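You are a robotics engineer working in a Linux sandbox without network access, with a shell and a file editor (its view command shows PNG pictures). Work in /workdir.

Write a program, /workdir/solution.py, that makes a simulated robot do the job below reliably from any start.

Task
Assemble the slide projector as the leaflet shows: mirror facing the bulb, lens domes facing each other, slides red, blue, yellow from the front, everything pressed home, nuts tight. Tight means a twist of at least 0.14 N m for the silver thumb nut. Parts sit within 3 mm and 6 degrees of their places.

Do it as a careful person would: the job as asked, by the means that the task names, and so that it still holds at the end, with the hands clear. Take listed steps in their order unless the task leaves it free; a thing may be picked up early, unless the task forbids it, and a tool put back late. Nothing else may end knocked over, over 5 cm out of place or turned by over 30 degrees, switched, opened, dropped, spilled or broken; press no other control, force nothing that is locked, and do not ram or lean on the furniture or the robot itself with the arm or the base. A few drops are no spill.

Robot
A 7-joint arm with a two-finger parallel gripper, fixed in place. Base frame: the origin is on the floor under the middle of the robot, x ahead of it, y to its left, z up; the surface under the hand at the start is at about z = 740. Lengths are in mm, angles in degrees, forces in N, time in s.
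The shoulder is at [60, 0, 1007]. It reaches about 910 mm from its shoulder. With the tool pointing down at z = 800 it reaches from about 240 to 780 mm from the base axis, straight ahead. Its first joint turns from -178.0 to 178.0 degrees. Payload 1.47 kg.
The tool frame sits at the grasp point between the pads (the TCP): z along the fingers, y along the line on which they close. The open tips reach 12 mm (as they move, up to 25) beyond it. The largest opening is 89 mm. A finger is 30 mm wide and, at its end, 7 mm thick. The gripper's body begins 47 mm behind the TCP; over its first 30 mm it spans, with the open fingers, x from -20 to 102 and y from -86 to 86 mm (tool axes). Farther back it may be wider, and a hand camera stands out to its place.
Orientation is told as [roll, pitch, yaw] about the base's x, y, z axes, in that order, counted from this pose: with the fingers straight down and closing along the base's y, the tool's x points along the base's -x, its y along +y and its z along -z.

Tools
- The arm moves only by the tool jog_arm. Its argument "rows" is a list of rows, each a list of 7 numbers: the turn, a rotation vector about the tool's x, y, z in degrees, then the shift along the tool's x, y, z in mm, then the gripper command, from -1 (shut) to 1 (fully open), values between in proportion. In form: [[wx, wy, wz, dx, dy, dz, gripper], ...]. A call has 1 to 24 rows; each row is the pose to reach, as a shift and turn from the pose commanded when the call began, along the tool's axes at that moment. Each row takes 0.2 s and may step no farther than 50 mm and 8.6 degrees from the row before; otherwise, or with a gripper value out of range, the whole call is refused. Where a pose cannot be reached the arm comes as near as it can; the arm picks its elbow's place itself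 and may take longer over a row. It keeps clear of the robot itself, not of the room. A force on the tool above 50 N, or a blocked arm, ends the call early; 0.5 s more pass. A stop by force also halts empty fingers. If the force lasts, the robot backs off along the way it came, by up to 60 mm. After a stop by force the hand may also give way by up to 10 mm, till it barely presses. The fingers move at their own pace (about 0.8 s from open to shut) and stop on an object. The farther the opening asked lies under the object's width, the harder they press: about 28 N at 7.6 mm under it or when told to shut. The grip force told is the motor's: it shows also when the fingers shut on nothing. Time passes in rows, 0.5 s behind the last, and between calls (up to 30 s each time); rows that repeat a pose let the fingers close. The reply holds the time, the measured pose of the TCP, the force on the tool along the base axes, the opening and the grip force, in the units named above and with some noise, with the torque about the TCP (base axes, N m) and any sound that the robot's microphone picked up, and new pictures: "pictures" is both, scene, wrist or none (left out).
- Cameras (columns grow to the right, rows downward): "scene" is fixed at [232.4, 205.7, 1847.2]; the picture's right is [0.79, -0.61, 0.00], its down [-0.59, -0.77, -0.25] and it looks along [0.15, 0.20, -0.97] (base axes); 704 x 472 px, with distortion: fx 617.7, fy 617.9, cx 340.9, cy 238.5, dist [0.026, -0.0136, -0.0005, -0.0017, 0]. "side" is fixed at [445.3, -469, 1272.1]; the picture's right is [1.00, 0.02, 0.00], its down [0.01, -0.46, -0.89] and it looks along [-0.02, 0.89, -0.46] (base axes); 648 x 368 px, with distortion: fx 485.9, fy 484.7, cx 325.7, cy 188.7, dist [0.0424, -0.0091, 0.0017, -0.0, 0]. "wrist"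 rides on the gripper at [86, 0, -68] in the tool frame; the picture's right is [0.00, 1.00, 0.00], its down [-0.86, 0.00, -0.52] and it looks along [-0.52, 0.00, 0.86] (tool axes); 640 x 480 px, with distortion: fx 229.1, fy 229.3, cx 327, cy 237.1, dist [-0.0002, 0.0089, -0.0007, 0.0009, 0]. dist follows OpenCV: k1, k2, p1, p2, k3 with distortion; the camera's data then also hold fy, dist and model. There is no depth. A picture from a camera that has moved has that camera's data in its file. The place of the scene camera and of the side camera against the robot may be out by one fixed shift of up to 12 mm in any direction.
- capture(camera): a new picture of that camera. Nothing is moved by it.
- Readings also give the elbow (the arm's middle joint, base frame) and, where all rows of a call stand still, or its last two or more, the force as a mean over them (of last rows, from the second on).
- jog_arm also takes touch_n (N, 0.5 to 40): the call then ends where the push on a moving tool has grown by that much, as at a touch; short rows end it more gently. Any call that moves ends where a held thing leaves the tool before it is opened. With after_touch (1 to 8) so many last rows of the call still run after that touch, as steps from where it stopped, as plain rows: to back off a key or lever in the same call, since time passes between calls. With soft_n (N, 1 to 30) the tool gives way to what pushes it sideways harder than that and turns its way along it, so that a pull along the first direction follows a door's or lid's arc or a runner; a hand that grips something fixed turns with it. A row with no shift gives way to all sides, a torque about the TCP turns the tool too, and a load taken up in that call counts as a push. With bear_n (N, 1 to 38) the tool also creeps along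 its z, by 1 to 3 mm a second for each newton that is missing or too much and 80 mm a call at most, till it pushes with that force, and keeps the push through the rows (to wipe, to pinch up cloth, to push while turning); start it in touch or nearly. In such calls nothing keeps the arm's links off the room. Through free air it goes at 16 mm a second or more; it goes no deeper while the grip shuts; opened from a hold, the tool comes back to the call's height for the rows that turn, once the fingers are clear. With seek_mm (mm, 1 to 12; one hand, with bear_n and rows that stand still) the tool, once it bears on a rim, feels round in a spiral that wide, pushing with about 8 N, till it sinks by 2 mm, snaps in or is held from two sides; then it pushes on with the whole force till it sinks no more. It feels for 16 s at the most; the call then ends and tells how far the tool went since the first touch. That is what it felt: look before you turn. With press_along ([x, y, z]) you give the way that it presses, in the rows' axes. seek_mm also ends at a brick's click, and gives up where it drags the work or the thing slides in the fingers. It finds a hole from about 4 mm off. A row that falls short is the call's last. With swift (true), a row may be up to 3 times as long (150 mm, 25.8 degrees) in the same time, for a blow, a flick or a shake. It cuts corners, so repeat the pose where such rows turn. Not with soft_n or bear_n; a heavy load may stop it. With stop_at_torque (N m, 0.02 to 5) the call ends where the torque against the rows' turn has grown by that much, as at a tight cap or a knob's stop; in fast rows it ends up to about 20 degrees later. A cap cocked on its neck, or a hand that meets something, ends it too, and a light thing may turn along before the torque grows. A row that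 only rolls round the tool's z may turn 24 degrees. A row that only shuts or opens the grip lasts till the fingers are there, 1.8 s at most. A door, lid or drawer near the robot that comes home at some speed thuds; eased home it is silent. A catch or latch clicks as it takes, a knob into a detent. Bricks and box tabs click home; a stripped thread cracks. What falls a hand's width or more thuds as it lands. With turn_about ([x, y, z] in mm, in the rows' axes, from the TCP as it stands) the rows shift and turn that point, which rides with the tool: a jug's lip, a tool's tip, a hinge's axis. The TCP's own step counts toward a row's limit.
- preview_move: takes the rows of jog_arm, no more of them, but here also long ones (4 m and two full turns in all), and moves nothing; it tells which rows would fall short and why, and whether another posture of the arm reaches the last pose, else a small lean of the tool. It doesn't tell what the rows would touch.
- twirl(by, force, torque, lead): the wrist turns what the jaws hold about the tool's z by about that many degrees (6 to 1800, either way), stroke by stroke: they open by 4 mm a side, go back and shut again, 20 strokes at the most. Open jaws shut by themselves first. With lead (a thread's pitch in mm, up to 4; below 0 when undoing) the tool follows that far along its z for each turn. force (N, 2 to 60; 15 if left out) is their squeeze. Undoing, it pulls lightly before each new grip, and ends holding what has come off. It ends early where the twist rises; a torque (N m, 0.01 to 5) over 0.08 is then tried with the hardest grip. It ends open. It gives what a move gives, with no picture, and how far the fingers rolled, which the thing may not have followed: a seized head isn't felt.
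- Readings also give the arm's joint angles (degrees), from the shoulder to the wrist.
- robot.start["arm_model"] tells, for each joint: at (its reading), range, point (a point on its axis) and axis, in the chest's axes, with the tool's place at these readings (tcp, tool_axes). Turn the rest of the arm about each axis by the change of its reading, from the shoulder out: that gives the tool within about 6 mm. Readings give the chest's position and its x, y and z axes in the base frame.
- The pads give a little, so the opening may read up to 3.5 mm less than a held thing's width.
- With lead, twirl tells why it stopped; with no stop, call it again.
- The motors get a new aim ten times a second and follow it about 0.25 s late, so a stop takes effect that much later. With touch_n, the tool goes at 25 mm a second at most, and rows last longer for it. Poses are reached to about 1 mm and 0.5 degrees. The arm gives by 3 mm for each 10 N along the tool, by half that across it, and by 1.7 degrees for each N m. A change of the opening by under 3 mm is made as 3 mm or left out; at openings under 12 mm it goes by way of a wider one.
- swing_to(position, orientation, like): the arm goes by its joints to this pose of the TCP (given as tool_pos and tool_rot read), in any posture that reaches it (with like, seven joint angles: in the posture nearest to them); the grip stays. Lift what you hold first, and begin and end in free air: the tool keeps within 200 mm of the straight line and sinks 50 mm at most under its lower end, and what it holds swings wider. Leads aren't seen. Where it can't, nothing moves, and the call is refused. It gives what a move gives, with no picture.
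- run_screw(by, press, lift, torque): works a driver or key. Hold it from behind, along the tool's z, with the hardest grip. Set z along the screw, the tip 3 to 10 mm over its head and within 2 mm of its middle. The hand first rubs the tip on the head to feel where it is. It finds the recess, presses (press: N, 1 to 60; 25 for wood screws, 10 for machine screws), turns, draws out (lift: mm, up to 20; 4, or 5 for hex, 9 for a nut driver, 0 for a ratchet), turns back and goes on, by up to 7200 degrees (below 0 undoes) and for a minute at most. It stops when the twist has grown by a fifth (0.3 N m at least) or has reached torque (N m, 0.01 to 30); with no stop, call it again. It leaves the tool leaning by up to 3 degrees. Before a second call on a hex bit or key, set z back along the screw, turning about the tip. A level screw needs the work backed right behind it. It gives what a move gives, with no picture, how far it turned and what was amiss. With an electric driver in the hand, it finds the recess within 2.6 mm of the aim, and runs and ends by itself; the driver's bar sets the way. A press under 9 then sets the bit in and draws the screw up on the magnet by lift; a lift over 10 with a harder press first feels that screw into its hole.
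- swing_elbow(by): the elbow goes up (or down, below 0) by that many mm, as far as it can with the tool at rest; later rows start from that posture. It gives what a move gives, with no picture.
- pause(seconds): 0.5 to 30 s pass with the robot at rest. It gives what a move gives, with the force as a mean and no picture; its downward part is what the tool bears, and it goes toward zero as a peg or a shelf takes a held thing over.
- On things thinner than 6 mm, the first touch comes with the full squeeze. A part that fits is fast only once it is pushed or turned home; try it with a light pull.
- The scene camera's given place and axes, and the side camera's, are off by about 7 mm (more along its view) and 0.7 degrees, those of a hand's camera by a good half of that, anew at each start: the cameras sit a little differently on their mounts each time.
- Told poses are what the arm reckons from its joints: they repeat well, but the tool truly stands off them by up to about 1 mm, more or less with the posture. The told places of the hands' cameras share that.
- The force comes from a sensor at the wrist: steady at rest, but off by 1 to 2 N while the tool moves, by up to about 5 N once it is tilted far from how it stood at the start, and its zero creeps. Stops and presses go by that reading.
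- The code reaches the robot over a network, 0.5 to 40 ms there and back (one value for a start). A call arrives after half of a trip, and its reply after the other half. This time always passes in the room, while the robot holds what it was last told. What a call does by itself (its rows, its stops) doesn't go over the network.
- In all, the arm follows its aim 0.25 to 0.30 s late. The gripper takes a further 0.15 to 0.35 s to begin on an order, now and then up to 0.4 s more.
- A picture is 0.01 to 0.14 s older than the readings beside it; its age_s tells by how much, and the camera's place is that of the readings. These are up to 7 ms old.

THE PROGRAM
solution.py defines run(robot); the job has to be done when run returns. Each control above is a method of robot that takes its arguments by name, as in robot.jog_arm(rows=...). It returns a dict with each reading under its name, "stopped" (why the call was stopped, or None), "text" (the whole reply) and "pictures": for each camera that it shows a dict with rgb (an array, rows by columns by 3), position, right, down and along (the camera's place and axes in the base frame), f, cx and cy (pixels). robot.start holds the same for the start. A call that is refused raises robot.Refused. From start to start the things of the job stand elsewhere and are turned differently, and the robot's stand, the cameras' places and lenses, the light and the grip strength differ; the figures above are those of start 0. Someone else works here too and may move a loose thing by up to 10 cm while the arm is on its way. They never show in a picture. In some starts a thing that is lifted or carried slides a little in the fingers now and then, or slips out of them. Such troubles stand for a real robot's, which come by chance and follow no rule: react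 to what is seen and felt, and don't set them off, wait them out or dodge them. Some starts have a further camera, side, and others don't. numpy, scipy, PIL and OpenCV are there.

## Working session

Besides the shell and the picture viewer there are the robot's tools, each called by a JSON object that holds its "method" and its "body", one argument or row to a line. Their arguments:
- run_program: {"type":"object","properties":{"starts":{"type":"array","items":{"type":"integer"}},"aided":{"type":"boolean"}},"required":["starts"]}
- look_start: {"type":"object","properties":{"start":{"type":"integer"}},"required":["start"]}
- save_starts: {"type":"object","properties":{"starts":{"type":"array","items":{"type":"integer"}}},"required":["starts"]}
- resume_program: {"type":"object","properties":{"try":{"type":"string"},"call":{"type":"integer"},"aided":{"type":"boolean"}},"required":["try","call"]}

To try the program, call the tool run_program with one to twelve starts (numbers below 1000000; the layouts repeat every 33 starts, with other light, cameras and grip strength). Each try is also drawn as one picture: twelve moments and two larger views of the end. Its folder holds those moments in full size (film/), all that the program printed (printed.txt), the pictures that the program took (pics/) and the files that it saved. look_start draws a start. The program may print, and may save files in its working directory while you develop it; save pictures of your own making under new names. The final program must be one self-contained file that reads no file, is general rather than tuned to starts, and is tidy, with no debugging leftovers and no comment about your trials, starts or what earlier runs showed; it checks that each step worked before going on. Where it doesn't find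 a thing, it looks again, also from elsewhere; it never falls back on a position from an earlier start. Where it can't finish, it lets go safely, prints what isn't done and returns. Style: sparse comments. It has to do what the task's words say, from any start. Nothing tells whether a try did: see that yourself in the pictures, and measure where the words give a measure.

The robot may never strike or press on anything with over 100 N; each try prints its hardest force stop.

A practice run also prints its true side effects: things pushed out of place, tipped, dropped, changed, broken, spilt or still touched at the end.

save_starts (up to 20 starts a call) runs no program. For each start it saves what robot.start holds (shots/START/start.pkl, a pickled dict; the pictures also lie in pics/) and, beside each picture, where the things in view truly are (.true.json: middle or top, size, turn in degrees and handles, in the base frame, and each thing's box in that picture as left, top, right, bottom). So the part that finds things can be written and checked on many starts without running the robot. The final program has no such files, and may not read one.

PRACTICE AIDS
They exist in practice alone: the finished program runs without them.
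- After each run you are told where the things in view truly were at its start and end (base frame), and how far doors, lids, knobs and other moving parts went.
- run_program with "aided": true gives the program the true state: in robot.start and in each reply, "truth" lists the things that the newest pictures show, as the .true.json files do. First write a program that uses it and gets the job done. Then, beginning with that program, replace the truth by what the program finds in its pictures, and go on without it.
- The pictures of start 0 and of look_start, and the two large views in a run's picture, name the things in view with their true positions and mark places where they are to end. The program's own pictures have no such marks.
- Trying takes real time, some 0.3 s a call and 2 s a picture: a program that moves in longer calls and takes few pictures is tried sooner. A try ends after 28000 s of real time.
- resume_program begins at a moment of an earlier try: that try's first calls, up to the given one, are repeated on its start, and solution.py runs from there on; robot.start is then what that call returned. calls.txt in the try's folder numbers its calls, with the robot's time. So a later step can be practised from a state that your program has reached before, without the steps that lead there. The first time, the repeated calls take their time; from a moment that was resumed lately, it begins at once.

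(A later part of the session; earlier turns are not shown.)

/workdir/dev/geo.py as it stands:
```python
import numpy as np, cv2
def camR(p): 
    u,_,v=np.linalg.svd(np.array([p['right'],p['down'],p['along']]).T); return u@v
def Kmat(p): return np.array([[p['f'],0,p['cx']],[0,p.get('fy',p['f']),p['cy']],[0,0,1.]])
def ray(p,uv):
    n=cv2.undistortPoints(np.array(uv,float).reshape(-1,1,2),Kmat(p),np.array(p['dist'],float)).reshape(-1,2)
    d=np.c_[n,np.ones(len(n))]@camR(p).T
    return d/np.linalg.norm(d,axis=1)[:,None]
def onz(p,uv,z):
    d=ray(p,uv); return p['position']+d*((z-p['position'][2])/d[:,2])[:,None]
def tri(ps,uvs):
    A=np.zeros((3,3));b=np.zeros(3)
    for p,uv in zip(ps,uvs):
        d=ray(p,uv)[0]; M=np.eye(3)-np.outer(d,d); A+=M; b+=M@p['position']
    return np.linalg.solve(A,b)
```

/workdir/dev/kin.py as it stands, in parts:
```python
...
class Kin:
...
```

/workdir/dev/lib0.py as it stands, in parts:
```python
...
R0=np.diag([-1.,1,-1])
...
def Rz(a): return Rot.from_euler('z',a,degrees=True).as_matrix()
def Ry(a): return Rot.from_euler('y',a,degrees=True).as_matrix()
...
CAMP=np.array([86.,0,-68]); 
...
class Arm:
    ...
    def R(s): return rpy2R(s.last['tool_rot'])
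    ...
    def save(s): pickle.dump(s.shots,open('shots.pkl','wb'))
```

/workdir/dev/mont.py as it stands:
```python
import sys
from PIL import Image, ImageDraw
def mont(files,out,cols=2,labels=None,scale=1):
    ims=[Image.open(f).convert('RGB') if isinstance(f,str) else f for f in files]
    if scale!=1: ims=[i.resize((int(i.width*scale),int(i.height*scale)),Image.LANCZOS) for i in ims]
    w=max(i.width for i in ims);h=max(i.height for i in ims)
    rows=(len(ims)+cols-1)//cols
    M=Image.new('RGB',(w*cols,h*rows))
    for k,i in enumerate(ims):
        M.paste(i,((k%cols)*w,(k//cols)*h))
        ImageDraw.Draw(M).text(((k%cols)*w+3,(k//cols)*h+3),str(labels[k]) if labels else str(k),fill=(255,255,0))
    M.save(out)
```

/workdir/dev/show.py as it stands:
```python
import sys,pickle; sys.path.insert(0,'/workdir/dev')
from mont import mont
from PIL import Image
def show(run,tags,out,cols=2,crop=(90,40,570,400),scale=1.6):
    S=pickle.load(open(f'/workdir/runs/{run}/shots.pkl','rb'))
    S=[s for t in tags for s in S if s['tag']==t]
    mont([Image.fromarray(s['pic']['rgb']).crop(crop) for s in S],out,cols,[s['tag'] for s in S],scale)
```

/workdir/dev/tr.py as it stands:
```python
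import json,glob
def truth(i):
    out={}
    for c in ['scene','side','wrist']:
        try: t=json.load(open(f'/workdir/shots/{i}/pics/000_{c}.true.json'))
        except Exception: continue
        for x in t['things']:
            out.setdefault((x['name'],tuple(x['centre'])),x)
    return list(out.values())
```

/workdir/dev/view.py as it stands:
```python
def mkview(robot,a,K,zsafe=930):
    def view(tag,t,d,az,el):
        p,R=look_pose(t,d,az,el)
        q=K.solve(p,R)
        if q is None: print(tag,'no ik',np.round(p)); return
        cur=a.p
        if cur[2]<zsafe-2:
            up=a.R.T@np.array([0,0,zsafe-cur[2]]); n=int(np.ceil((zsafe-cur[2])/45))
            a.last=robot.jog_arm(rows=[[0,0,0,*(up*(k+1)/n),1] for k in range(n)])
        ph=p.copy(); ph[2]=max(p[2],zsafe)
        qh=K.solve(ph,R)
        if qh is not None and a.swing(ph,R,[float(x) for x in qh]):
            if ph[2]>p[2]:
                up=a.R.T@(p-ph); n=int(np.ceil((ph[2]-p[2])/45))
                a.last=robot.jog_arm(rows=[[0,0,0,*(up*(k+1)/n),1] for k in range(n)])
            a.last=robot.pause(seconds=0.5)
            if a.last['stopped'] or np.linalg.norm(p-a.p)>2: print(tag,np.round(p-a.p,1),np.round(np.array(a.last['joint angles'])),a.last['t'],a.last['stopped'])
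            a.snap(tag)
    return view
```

View /tmp/a.png

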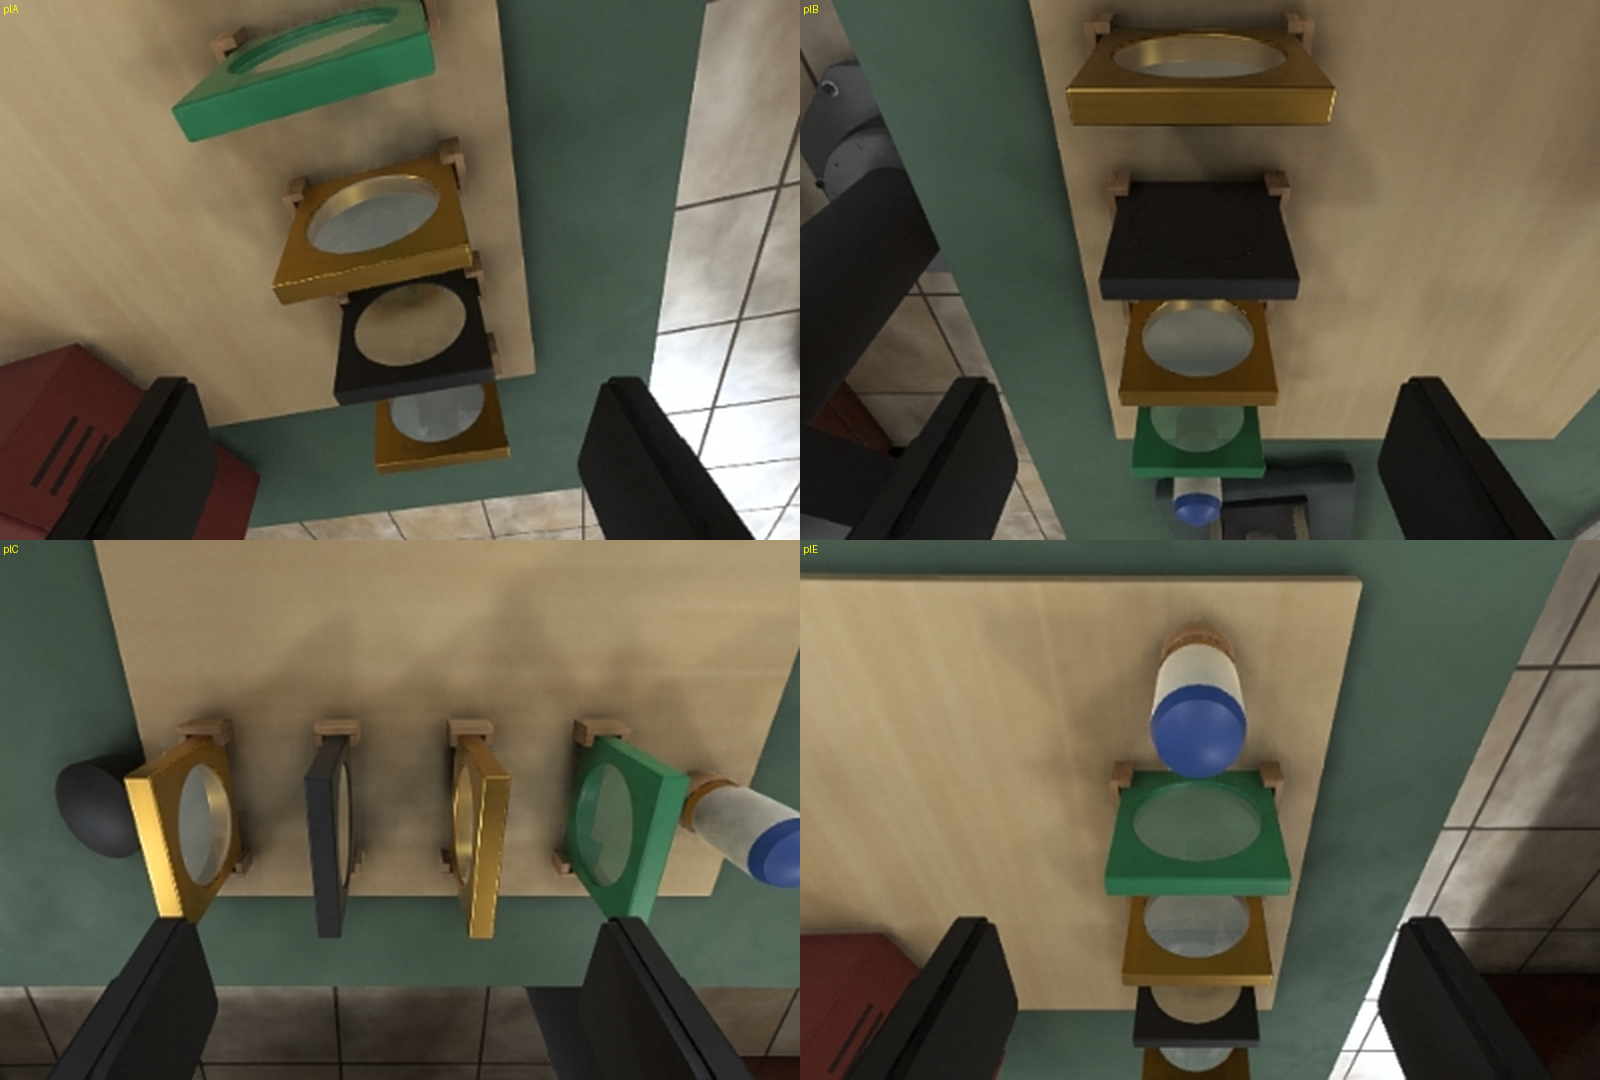

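View /tmp/b.png

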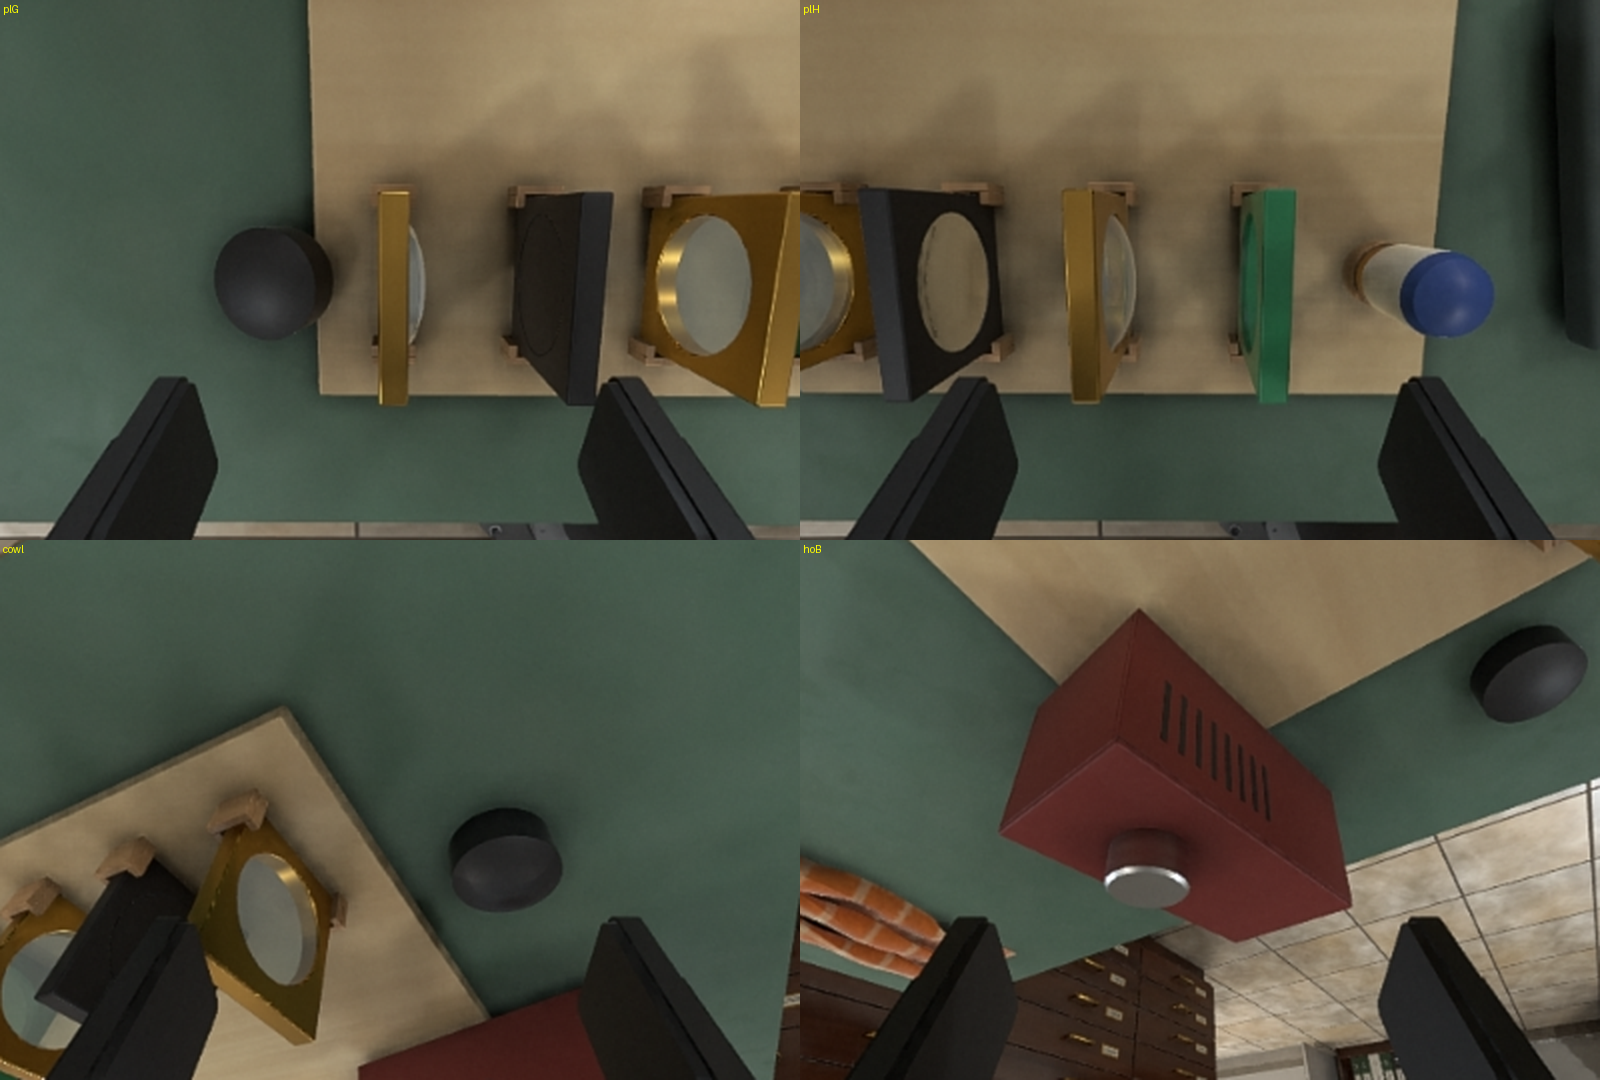

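```bash
cd /workdir; python3 -c "
import sys; sys.path.insert(0,'dev')
from tr import truth
from lib0 import *
for i in range(33):
    T=truth(i)
    f=[x for x in T if x['name']=='green heat filter']
    s=f'{i}: '
    if f:
        f=f[0]; R=Rz(f['yaw']); s+=f\"F{f['centre'][:2]} y{f['yaw']:.0f} \"
        for x in T:
            if x['name'] in ('condenser lens','black-framed mirror'): s+=f\"{x['name'][0]}{(R.T@(np.array(x['centre'])-f['centre'])).round()[:2].astype(int)}{x['yaw']-f['yaw']:.0f} \"
    f=[x for x in T if x['name']=='red glass slide']
    if f:
        f=f[0]; R=Rz(f['yaw']); s+=f\"| R{f['centre'][:2]} y{f['yaw']:.0f} \"
        for x in T:
            if x['name'] in ('blue glass slide','yellow glass slide','brass strap','silver thumb nut'): s+=f\"{x['name'][:2]}{(R.T@(np.array(x['centre'])-f['centre'])).round()[:2].astype(int)}{x['yaw']-f['yaw']:.0f} \"
    print(s.replace('.0','').replace('  ',' '))
"

```

```text
0: F[205, 566] y-45 b[-100  -1]0 c[-147  0]0 c[-47  0]0 | R[591, 189] y-44 bl[40 0]0 ye[-40  0]0 br[60 80]0 si[105 -5]0 
1: F[125, 569] y-47 b[-100  0]0 c[-146  0]0 c[-47  0]0 | R[511, 212] y-48 bl[40 0]0 ye[-40 -1]0 br[59 81]0 si[105 -4]0 
2: F[300, 599] y-46 b[-100  0]0 c[-146  1]0 c[-47  1]0 | R[643, 191] y-45 bl[40 1]0 ye[-40  0]0 br[60 80]0 si[112 11]107 
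3: F[96, 561] y-55 b[-100  -2]0 c[-147  -2]0 c[-47 -1]0 | R[521, 191] y-50 bl[40 -1]0 ye[-40 -1]0 br[60 79]0 si[ 96 -21]166 
4: F[108, 501] y-37 b[-99  0]0 c[-146  0]0 c[-46  0]0 | R[456, 76] y-44 bl[40 0]0 ye[-40  1]0 br[60 80]0 si[106 -5]0 
5: F[231, 538] y-21 b[-100  0]0 c[-147  0]0 c[-46  0]0 | R[544, 167] y-42 bl[39 0]0 ye[-40  0]0 br[59 80]0 si[105 -5]0 
6: F[109, 394] y-45 b[-100  -1]0 c[-147  -1]0 c[-47  0]0 | R[494, 49] y-45 bl[40 0]0 ye[-40  0]0 br[59 81]0 si[105 -4]0 
7: F[240, 579] y-48 b[-101  0]0 c[-147  1]0 c[-48  0]0 | R[643, 191] y-45 bl[40 1]0 ye[-40  0]0 br[60 80]0 si[105 -5]0 
8: F[198, 526] y-44 b[-100  0]0 c[-146  0]0 c[-47  0]0 | R[573, 191] y-45 bl[40 0]0 ye[-40 -1]0 br[60 80]0 si[105 -6]0 
9: F[79, 544] y-43 b[-100  0]0 c[-147  -1]0 c[-47  0]0 | R[438, 192] y-42 bl[40 0]0 ye[-40  0]0 br[60 80]0 si[105 -5]0 
10: F[241, 548] y-36 b[-99  1]0 c[-147  1]0 c[-46  0]0 | R[609, 153] y-43 bl[40 0]0 ye[-40 -1]0 br[59 80]0 si[115 -18]139 
11: F[135, 650] y-33 b[-101  -1]0 c[-147  -1]0 c[-47 -1]0 | R[501, 261] y-45 bl[40 1]0 ye[-40  1]0 br[60 81]0 si[105 -4]0 
12: F[194, 471] y-37 b[-100  0]0 c[-147  -1]0 c[-48  0]0 | R[519, 92] y-43 bl[40 1]0 ye[-40  1]0 br[60 81]0 si[105 -4]0 
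13: F[64, 511] y-48 b[-101  0]0 c[-147  -1]0 c[-47  0]0 | R[481, 153] y-47 bl[40 -1]0 ye[-40 -1]0 br[60 79]0 si[106 -6]0 
14: F[141, 577] y-42 b[-101  0]0 c[-148  0]0 c[-47  0]0 | R[502, 191] y-45 bl[40 0]0 ye[-40  0]0 br[60 80]0 si[119  7]92 
15: F[144, 530] y-49 b[-100  -1]0 c[-147  -1]0 c[-47  0]0 | R[534, 136] y-41 bl[40 1]0 ye[-40  0]0 br[60 80]0 si[105 -5]0 
16: F[21, 502] y-53 b[-100  -1]0 c[-147  -1]0 c[-47 -1]0 | R[431, 120] y-45 bl[40 1]0 ye[-40  0]0 br[60 80]0 si[105 -5]0 
17: F[192, 433] y-36 b[-100  2]0 c[-147  2]0 c[-47  0]0 | R[553, 99] y-50 bl[40 0]0 ye[-40  0]0 br[60 80]0 si[ 86 -16]-53 
18: F[115, 422] y-51 b[-100  0]0 c[-147  -1]0 c[-47  1]0 | R[477, 39] y-37 bl[40 0]0 ye[-40  0]0 br[60 80]0 si[105 -5]0 
19: F[195, 466] y-33 b[-99 -1]0 c[-146  -1]0 c[-46  0]0 | R[537, 85] y-45 bl[40 1]0 ye[-40  0]0 br[60 80]0 si[105 -5]0 
20: F[136, 526] y-45 b[-100  0]0 c[-148  -1]0 c[-47 -1]0 | R[525, 152] y-49 bl[40 0]0 ye[-40 -1]0 br[59 80]0 si[119  0]95 
21: F[94, 574] y-50 b[-100  -1]0 c[-147  -1]0 c[-47  0]0 | R[500, 192] y-45 bl[40 -1]0 ye[-40  0]0 br[61 79]0 si[105 -6]0 
22: F[136, 520] y-57 b[-100  0]0 c[-147  -1]0 c[-47 -1]0 | R[539, 159] y-49 bl[40 0]0 ye[-40  0]0 br[60 80]0 si[105 -5]0 
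23: F[99, 510] y-51 b[-100  -1]0 c[-147  -2]0 c[-47 -1]0 | R[502, 120] y-45 bl[40 0]0 ye[-40  0]0 br[60 80]0 si[112 -16]43 
24: F[152, 609] y-35 b[-100  1]0 c[-147  1]0 c[-47  0]0 | R[525, 219] y-46 bl[40 0]0 ye[-40  0]0 br[60 80]0 si[105 -5]0 
25: F[126, 422] y-46 b[-100  0]0 c[-147  -1]0 c[-47  0]0 | R[512, 57] y-47 bl[40 -1]0 ye[-40  0]0 br[61 80]0 si[115 -19]94 
26: F[73, 593] y-42 b[-100  -1]0 c[-147  -2]0 c[-47  0]0 | R[444, 193] y-44 bl[40 1]0 ye[-40  0]0 br[59 81]0 si[105 -4]0 
27: F[124, 562] y-46 b[-100  0]0 c[-146  1]0 c[-47  1]0 | R[498, 178] y-43 bl[40 0]0 ye[-40 -1]0 br[59 80]0 si[105 -5]0 
28: F[160, 467] y-41 b[-100  -1]0 c[-147  -2]0 c[-47 -1]0 | R[521, 114] y-42 bl[40 1]0 ye[-40  0]0 br[59 81]0 si[ 93 -18]175 
29: F[151, 478] y-43 b[-100  0]0 c[-147  1]0 c[-47  0]0 | R[537, 85] y-45 bl[40 1]0 ye[-40  0]0 br[60 80]0 si[105 -5]0 
30: F[139, 439] y-34 b[-100  0]0 c[-147  0]0 c[-47  1]0 | R[493, 44] y-44 bl[40 0]0 ye[-40  1]0 br[61 80]0 si[105 -5]0 
31: F[161, 463] y-54 b[-101  0]0 c[-148  1]0 c[-48  0]0 | R[546, 74] y-42 bl[40 1]0 ye[-40  0]0 br[59 80]0 si[105 -4]0 
32: F[36, 486] y-46 b[-100  0]0 c[-147  0]0 c[-47  0]0 | R[428, 133] y-53 bl[40 0]0 ye[-40  0]0 br[59 80]0 si[111 -19]123 
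```

```bash
cd /workdir; cat >> dev/lib0.py <<'E'
def look_pose(target,dist,az,el):
    # el>90: camera on the far side; az then is the lean direction, (tilt,spin) as a tuple
    if isinstance(el,tuple):
        R=Rz(az)@Ry(-el[0])@Rz(el[1])@R0
    else: R=Rz(az)@Ry(el-58.86)@R0
    along=R@np.array([-0.5171,0,0.8559])
    c=np.array(target,float)-dist*along
    return c-R@CAMP,R
E
cat dev/lib0.py dev/kin.py dev/view.py > solution.py; cat >> solution.py <<'E'
def run(robot):
    a=Arm(robot); K=Kin(robot.start); view=mkview(robot,a,K)
    A=np.array([533,665,759.]);B=np.array([813,368,756.]);C=np.array([640,769,1012.])
    for i,u in enumerate([0.2,0.5,0.8]):
        for j,v in enumerate([0.2,0.62]):
            view(f'leaf{i}{j}',A+u*(B-A)+v*(C-A),175,44,(70 if j==0 else 85,180))
    view('slA',[590,190,774],160,-44,50)
    view('slB',[590,190,774],160,136,50)
    view('slC',[590,190,774],160,226,75)
    view('caA',[691,278,770],190,-42,50)
    view('caB',[691,278,770],190,138,50)
    view('caC',[691,278,770],170,20,(15,180))
    view('caD',[691,278,770],170,20,(25,120))
    view('caE',[691,278,770],170,20,(25,-120))
    view('stA',[690,205,761],150,20,(15,180))
    view('stB',[690,205,761],150,20,(25,90))
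    view('stC',[690,205,761],150,20,(25,-90))
    view('nuA',[680,100,755],140,10,(10,180))
    view('nuB',[680,100,755],140,10,(15,90))
    view('nuC',[680,100,755],140,10,(15,-90))
    view('knA',[751,106,758],150,10,(30,180))
    view('knB',[751,106,758],150,10,(25,90))
    view('baA',[785,251,774],170,20,(35,180))
    view('baB',[785,251,774],170,20,(35,90))
    view('baC',[785,251,774],170,20,(35,-90))
    view('baD',[785,251,774],170,20,(65,180))
    view('hoA',[217,828,795],220,80,(45,180))
    view('hoB',[217,828,795],220,80,(45,90))
    view('hoC',[217,828,795],220,80,(45,-90))
    view('hoD',[217,828,795],220,80,(75,180))
    a.save()
E
```

```text
(no output)
```

{"method": "run_program", "body": {
  "starts": [0]
}}

```text
start 0: the program ran to its end; ended at 182 s after 144 calls; force stops 1, the hardest at 82 N; side effects: none; picture: runs/006_start0/film.png
truly, at the start (base frame, mm): projector bed middle [444.0, 421.0, 788.0], turned -34.0 degrees; black-framed mirror middle [134.0, 636.0, 779.0], turned -45.0 degrees; condenser lens middle [101.0, 670.0, 779.0], turned -45.0 degrees; condenser lens middle [172.0, 599.0, 779.0], turned -45.0 degrees; green heat filter middle [205.0, 566.0, 779.0], turned -45.0 degrees; red lamp house middle [217.0, 828.0, 795.0], turned 143.0 degrees; cream slide carrier middle [691.0, 278.0, 770.0], turned -42.0 degrees; red glass slide middle [591.0, 189.0, 774.0], turned -44.0 degrees; blue glass slide middle [620.0, 161.0, 774.0], turned -44.0 degrees; yellow glass slide middle [562.0, 217.0, 774.0], turned -44.0 degrees; black lens barrel middle [785.0, 251.0, 774.0], turned -44.0 degrees; brass strap middle [690.0, 205.0, 761.0], turned -44.0 degrees; projector bulb middle [238.0, 532.0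, 780.0], turned -45.0 degrees; black chimney cowl middle [65.0, 702.0, 756.0], turned 67.0 degrees; cream tilt knob middle [751.0, 106.0, 758.0], turned 89.0 degrees; silver thumb nut middle [663.0, 113.0, 755.0], turned -44.0 degrees
truly, at the end (base frame, mm): projector bed middle [444.0, 421.0, 788.0], turned -34.0 degrees; black-framed mirror middle [134.0, 636.0, 779.0], turned -45.0 degrees; condenser lens middle [101.0, 670.0, 779.0], turned -45.0 degrees; condenser lens middle [172.0, 599.0, 779.0], turned -45.0 degrees; green heat filter middle [205.0, 566.0, 779.0], turned -45.0 degrees; red lamp house middle [217.0, 828.0, 795.0], turned 143.0 degrees; cream slide carrier middle [691.0, 278.0, 770.0], turned -42.0 degrees; red glass slide middle [591.0, 189.0, 774.0], turned -44.0 degrees; blue glass slide middle [620.0, 161.0, 774.0], turned -44.0 degrees; yellow glass slide middle [562.0, 216.0, 774.0], turned -44.0 degrees; black lens barrel middle [785.0, 251.0, 774.0], turned -44.0 degrees; brass strap middle [690.0, 205.0, 761.0], turned -44.0 degrees; projector bulb middle [238.0, 532.0, 780.0], turned -45.0 degrees; black chimney cowl middle [65.0, 702.0, 756.0], turned 67.0 degrees; cream tilt knob middle [751.0, 106.0, 758.0], turned 89.0 degrees; silver thumb nut middle [664.0, 113.0, 755.0], turned -44.0 degrees
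leaf10 [-0.6 -1.4 -6.1] [ 30.  57.  12.  96.  -6. -42.  -7.] 17.5 None
caB no ik [711. 260. 862.]
stC [ 0.6 -0.4 -5.6] [ 14.  30.   3. 112.  -0.  14. -93.] 101.4 None
```

```bash
cd /workdir; grep -n -i -E "stop|force" runs/006_start0/calls.txt | head; python3 -c "
import sys,pickle; sys.path.insert(0,'dev')
from geo import *
from PIL import Image
S=pickle.load(open('runs/006_start0/shots.pkl','rb'))
print([s['tag'] for s in S])
from show import show
show('006_start0',['leaf01','leaf11','leaf21','leaf00','leaf10','leaf20'],'/tmp/a.png',cols=3,crop=(120,20,540,340),scale=1.55)
"
```

```text
['leaf00', 'leaf01', 'leaf10', 'leaf11', 'leaf20', 'leaf21', 'slA', 'slB', 'slC', 'caA', 'caC', 'caD', 'caE', 'stA', 'stB', 'stC', 'nuA', 'nuB', 'nuC', 'knA', 'knB', 'baA', 'baB', 'baC', 'baD', 'hoA', 'hoB', 'hoC', 'hoD']
```

View /tmp/a.png

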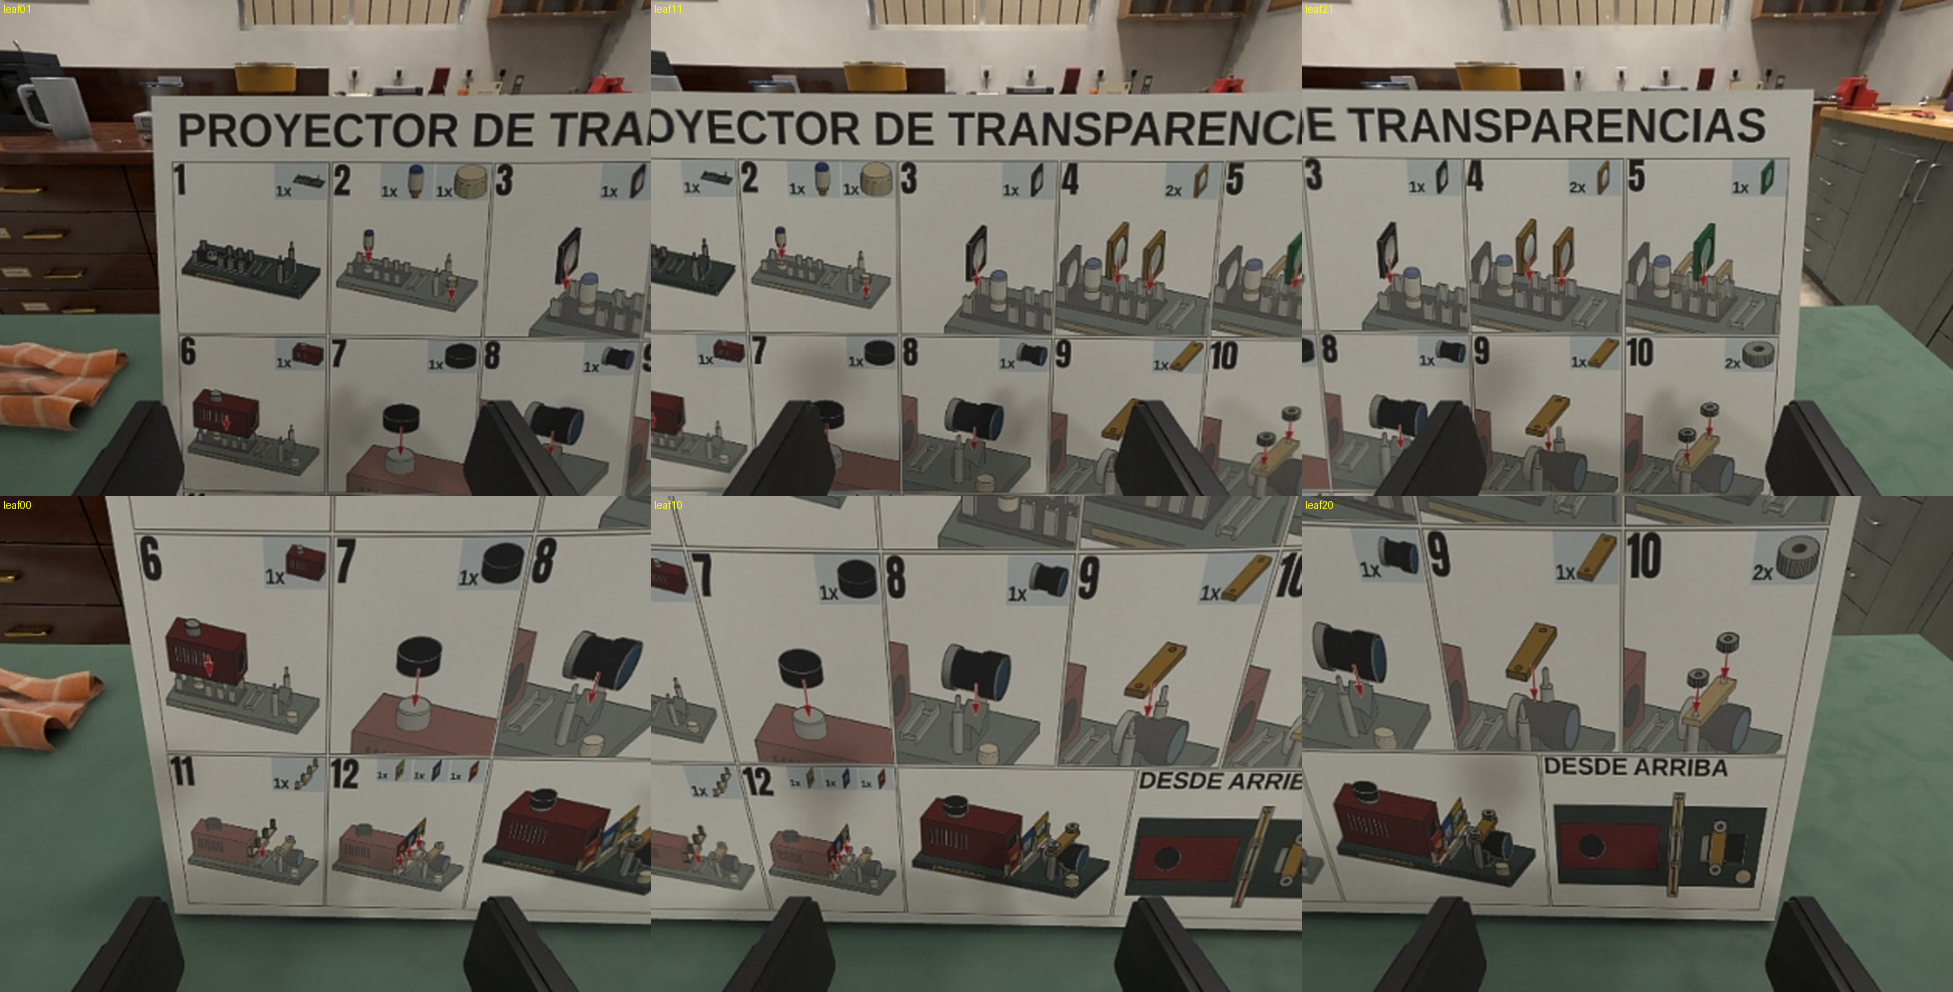

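```bash
cd /workdir; python3 -c "
import sys,pickle; sys.path.insert(0,'dev')
from show import show
from mont import mont
from PIL import Image
S={s['tag']:s for s in pickle.load(open('runs/006_start0/shots.pkl','rb'))}
im=Image.fromarray(S['leaf10']['pic']['rgb'])
im.crop((170,185,430,300)).resize((1300,575),Image.LANCZOS).save('/tmp/c.png')
show('006_start0',['slB','slC','caA','caC','caD','stA'],'/tmp/a.png',cols=3,crop=(130,80,530,360),scale=1.6)
show('006_start0',['nuA','knA','baA','baB','hoB','hoC'],'/tmp/b.png',cols=3,crop=(130,80,530,360),scale=1.6)
"
```

```text
(no output)
```

View /tmp/c.png

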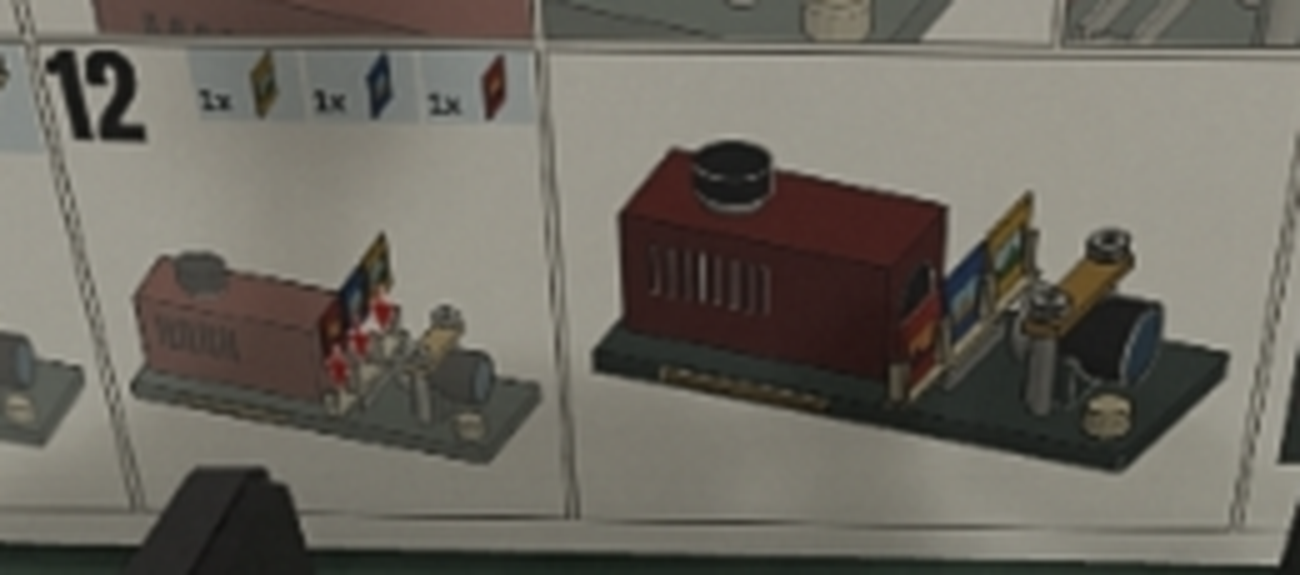

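View /tmp/a.png

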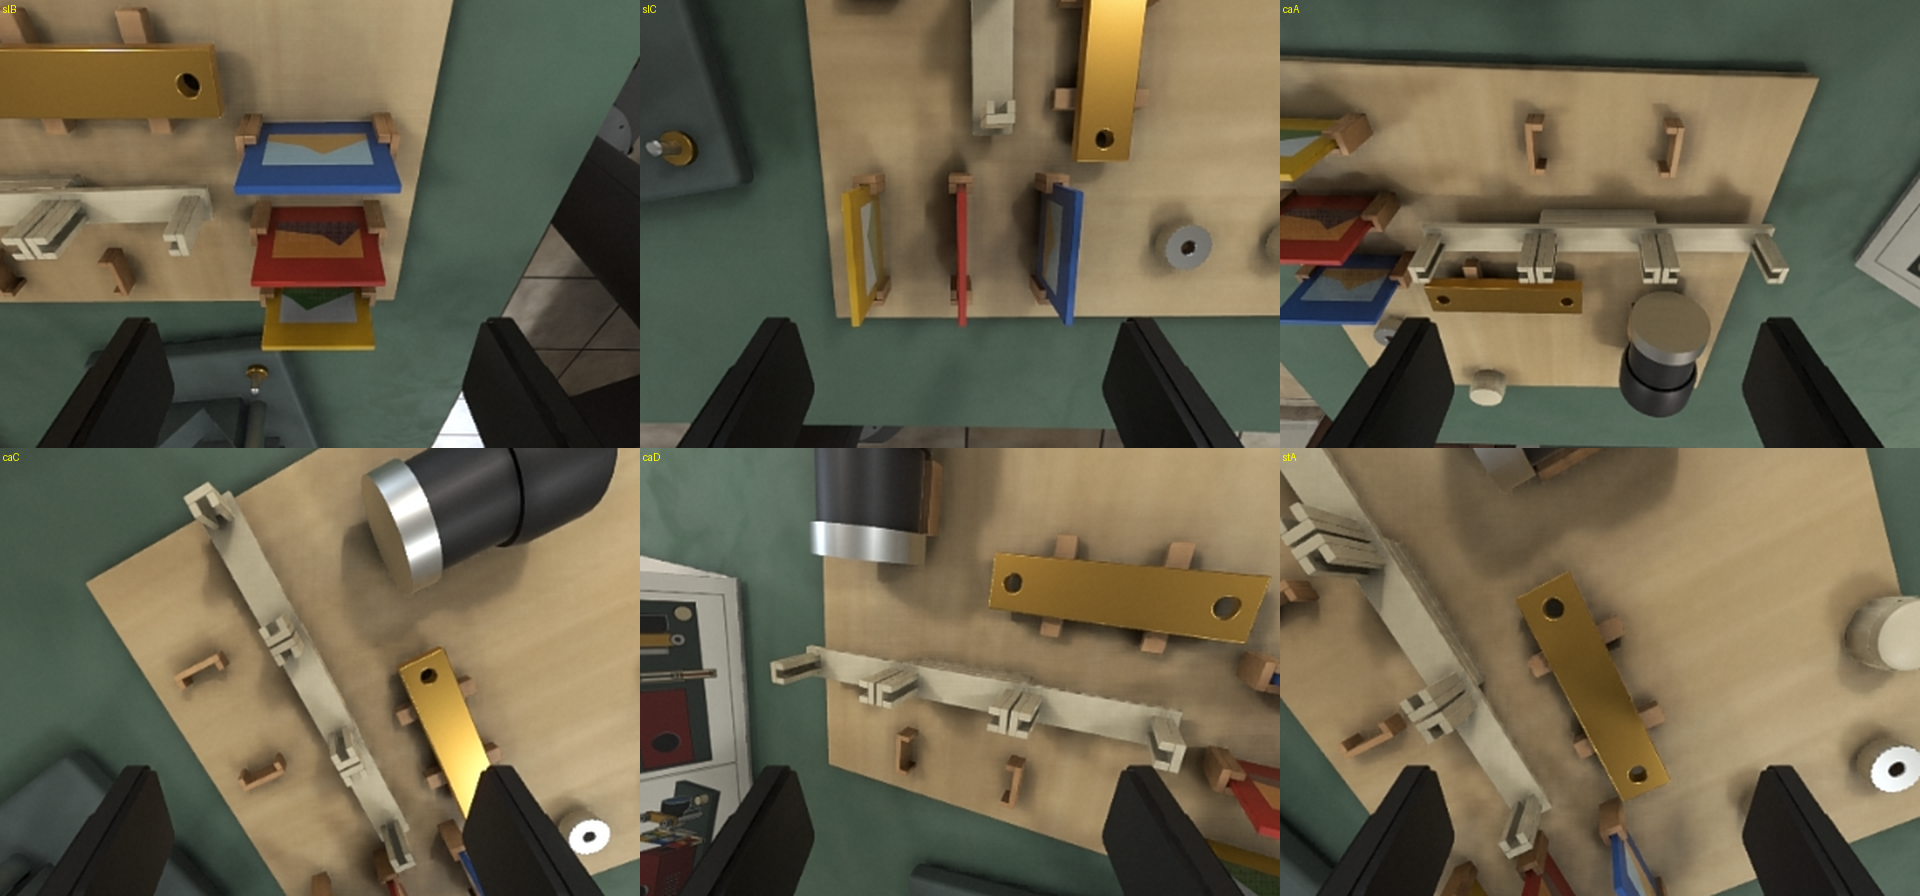

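View /tmp/b.png

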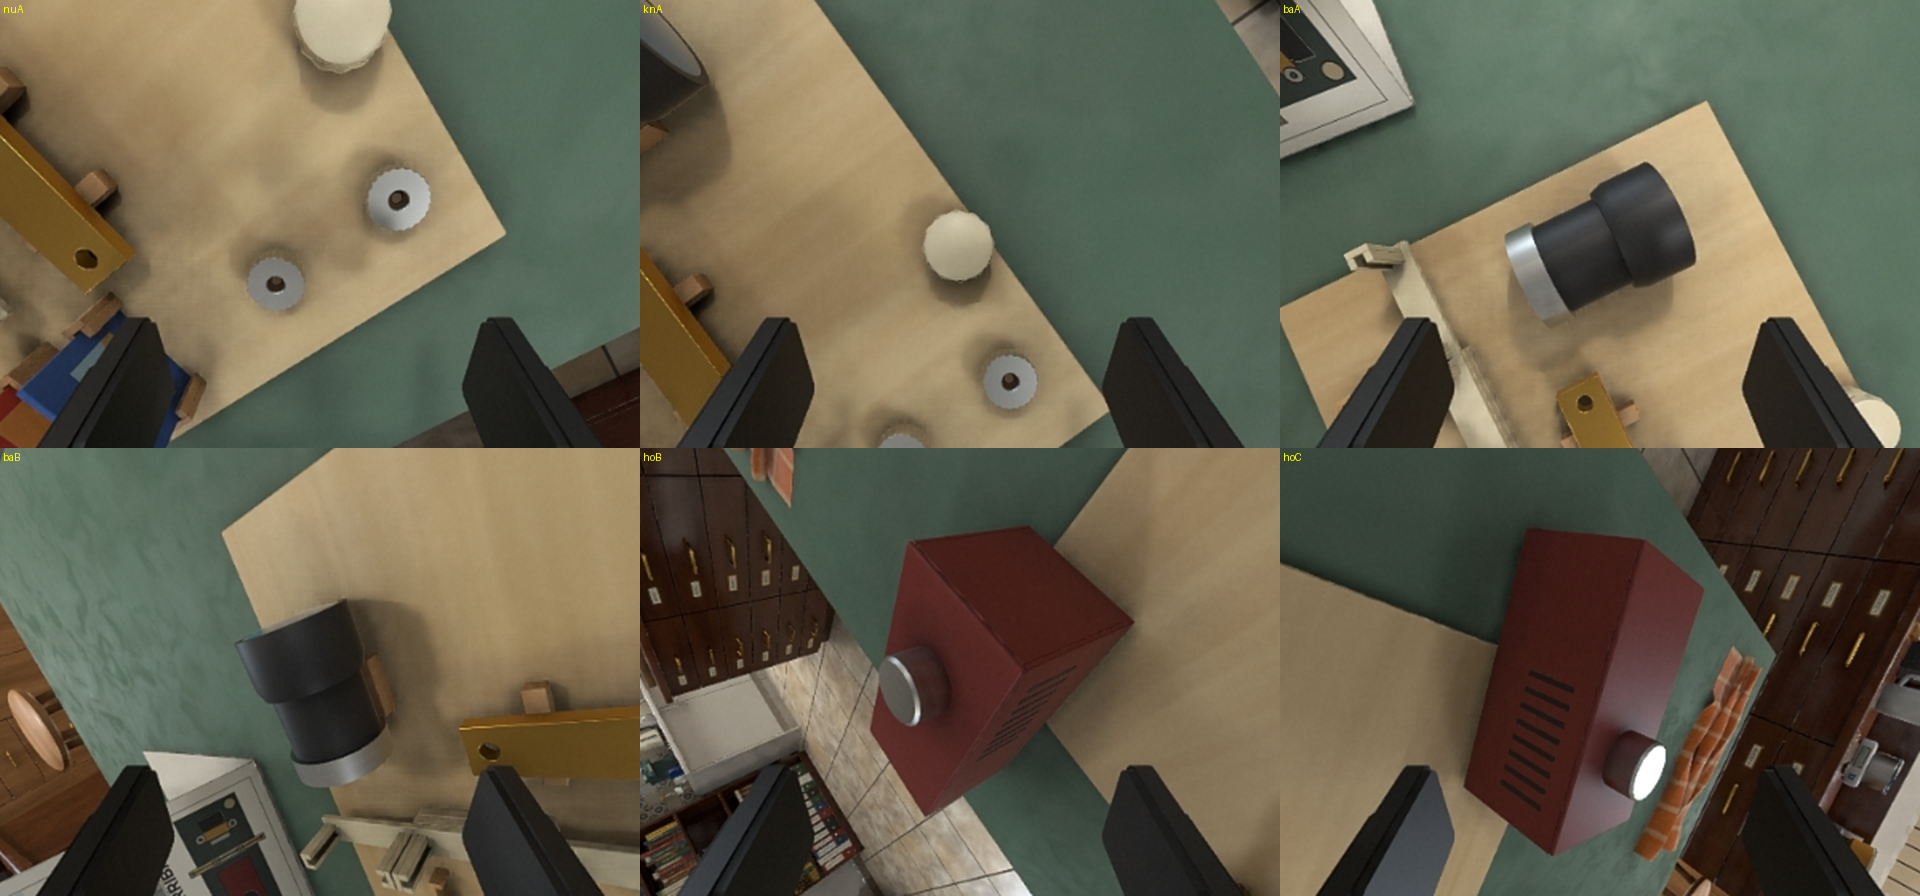

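```bash
cd /workdir; ls -la --time-style=full-iso runs/006_start0 | head -12; ls -la --time-style=full-iso runs/006_start0/pics | sed -n '4,5p;$p'; python3 -c "import torch" ; python3 -c "import sklearn"; python3 -c "import numba";  python3 -c "import matplotlib; print('mpl')"; which gcc
cat > dev/ba.py <<'E'
import sys,pickle; sys.path.insert(0,'/workdir/dev')
from geo import *
from scipy.spatial.transform import Rotation as Rot
from scipy.optimize import least_squares
S=[]
for r in ['003','004','005','006']:
    for s in pickle.load(open(f'/workdir/runs/{r}_start0/shots.pkl','rb')): s['tag']=r[2]+s['tag']; S.append(s)
sift=cv2.SIFT_create(contrastThreshold=0.015)
mask=np.full((480,640),255,np.uint8); mask[270:]=0
F=[]
for s in S:
    g=cv2.cvtColor(s['pic']['rgb'],cv2.COLOR_RGB2GRAY)
    k,d=sift.detectAndCompute(cv2.resize(g,None,fx=2,fy=2,interpolation=cv2.INTER_CUBIC),cv2.resize(mask,None,fx=2,fy=2))
    uv=(np.array([x.pt for x in k])-0.25+0.5)/2-0.5
    n=cv2.undistortPoints(uv.reshape(-1,1,2),Kmat(s['pic']),np.array(s['pic']['dist'],float)).reshape(-1,2)
    F.append((np.c_[n,np.ones(len(n))],d))
bf=cv2.BFMatcher(); M=[]
Rc=np.array([camR(s['pic']) for s in S]); C=np.array([s['pic']['position'] for s in S])
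def resid(x,I,J,A,B):
    R=Rc@Rot.from_rotvec(x[:3]).as_matrix(); c=C+Rc@x[3:6]
    a=np.einsum('nij,nj->ni',R[I],A); b=np.einsum('nij,nj->ni',R[J],B); t=c[J]-c[I]
    n1=np.cross(t,a); n2=np.cross(t,b)
    return 229*np.einsum('ni,ni->n',n1,b)/np.sqrt((n1**2).sum(1)+(n2**2).sum(1))
I=[];J=[];A=[];B=[]
for i in range(len(S)):
    for j in range(i):
        if np.linalg.norm(C[i]-C[j])<20: continue
        m=[a for a,b in bf.knnMatch(F[i][1],F[j][1],k=2) if a.distance<0.7*b.distance]
        if len(m)<8: continue
        I+=[i]*len(m);J+=[j]*len(m);A+=[F[i][0][a.queryIdx] for a in m];B+=[F[j][0][a.trainIdx] for a in m]
I,J,A,B=map(np.array,(I,J,A,B)); print(len(I))
x=np.zeros(6)
for sc in (3,1,0.4):
    r=least_squares(resid,x,args=(I,J,A,B),loss='cauchy',f_scale=sc,x_scale=[.01]*3+[1]*3); x=r.x
    print(np.degrees(x[:3]).round(3),x[3:].round(2),np.median(abs(r.fun)))
print('tool frame shift',S[0]['R'].T@Rc[0]@x[3:])
np.save('/workdir/dev/he0.npy',x)
E
time python3 dev/ba.py
python3 -c "
import sys; sys.path.insert(0,'dev')
from mont import mont
mont([f'shots/{i}/pics/000_wrist.png' for i in range(0,40)],'/tmp/a.png',8,list(range(40)),0.36)
"
```

```text
total 27480
drwxr-xr-x 4 agent agent     4096 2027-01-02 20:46:50.041201388 +0000 .
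drwxr-xr-x 6 agent agent     4096 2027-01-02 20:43:56.621193098 +0000 ..
-rw-r--r-- 1 agent agent     2661 1970-01-01 00:00:00.000000000 +0000 calls.txt
drwxr-xr-x 2 agent agent     4096 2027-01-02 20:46:49.965201385 +0000 film
-rw-r--r-- 1 agent agent  1352599 1970-01-01 00:00:00.000000000 +0000 film.png
drwxr-xr-x 2 agent agent     4096 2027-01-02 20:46:35.404975857 +0000 pics
-rw-r--r-- 1 agent agent      167 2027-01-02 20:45:25.461197345 +0000 printed.txt
-rw-r--r-- 1 agent agent 26747366 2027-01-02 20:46:35.517200694 +0000 shots.pkl
-rw-r--r-- 1 agent agent     6169 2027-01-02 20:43:56.636040533 +0000 solution.py
-rw-r--r-- 1 agent agent    273 1970-01-01 00:00:00.000000000 +0000 000_scene.json
-rw-r--r-- 1 agent agent 392385 1970-01-01 00:00:00.000000000 +0000 000_scene.png
-rw-r--r-- 1 agent agent 395091 1970-01-01 00:00:00.000000000 +0000 170_wrist.png
39954
[-0.312 -0.036  0.001] [0.01 3.49 6.46] 72.27697973487105
[-0.314  0.031  0.04 ] [-0.28  3.44  5.94] 72.27470345006378
[-0.326  0.048  0.048] [-0.35  3.37  5.84] 72.29419769196187
tool frame shift [-5.90189392 -0.35542016  3.25120831]Traceback (most recent call last):
  File "<string>", line 1, in <module>
    import torch
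ModuleNotFoundError: No module named 'torch'
Traceback (most recent call last):
  File "<string>", line 1, in <module>
    import sklearn
ModuleNotFoundError: No module named 'sklearn'
Traceback (most recent call last):
  File "<string>", line 1, in <module>
    import numba
ModuleNotFoundError: No module named 'numba'
Traceback (most recent call last):
  File "<string>", line 1, in <module>
    import matplotlib; print('mpl')
    ^^^^^^^^^^^^^^^^^
ModuleNotFoundError: No module named 'matplotlib'
which: no gcc in (/usr/local/sbin:/usr/local/bin:/usr/sbin:/usr/bin:/sbin:/bin)

real	0m37.974s
user	1m0.380s
sys	0m2.300s
```

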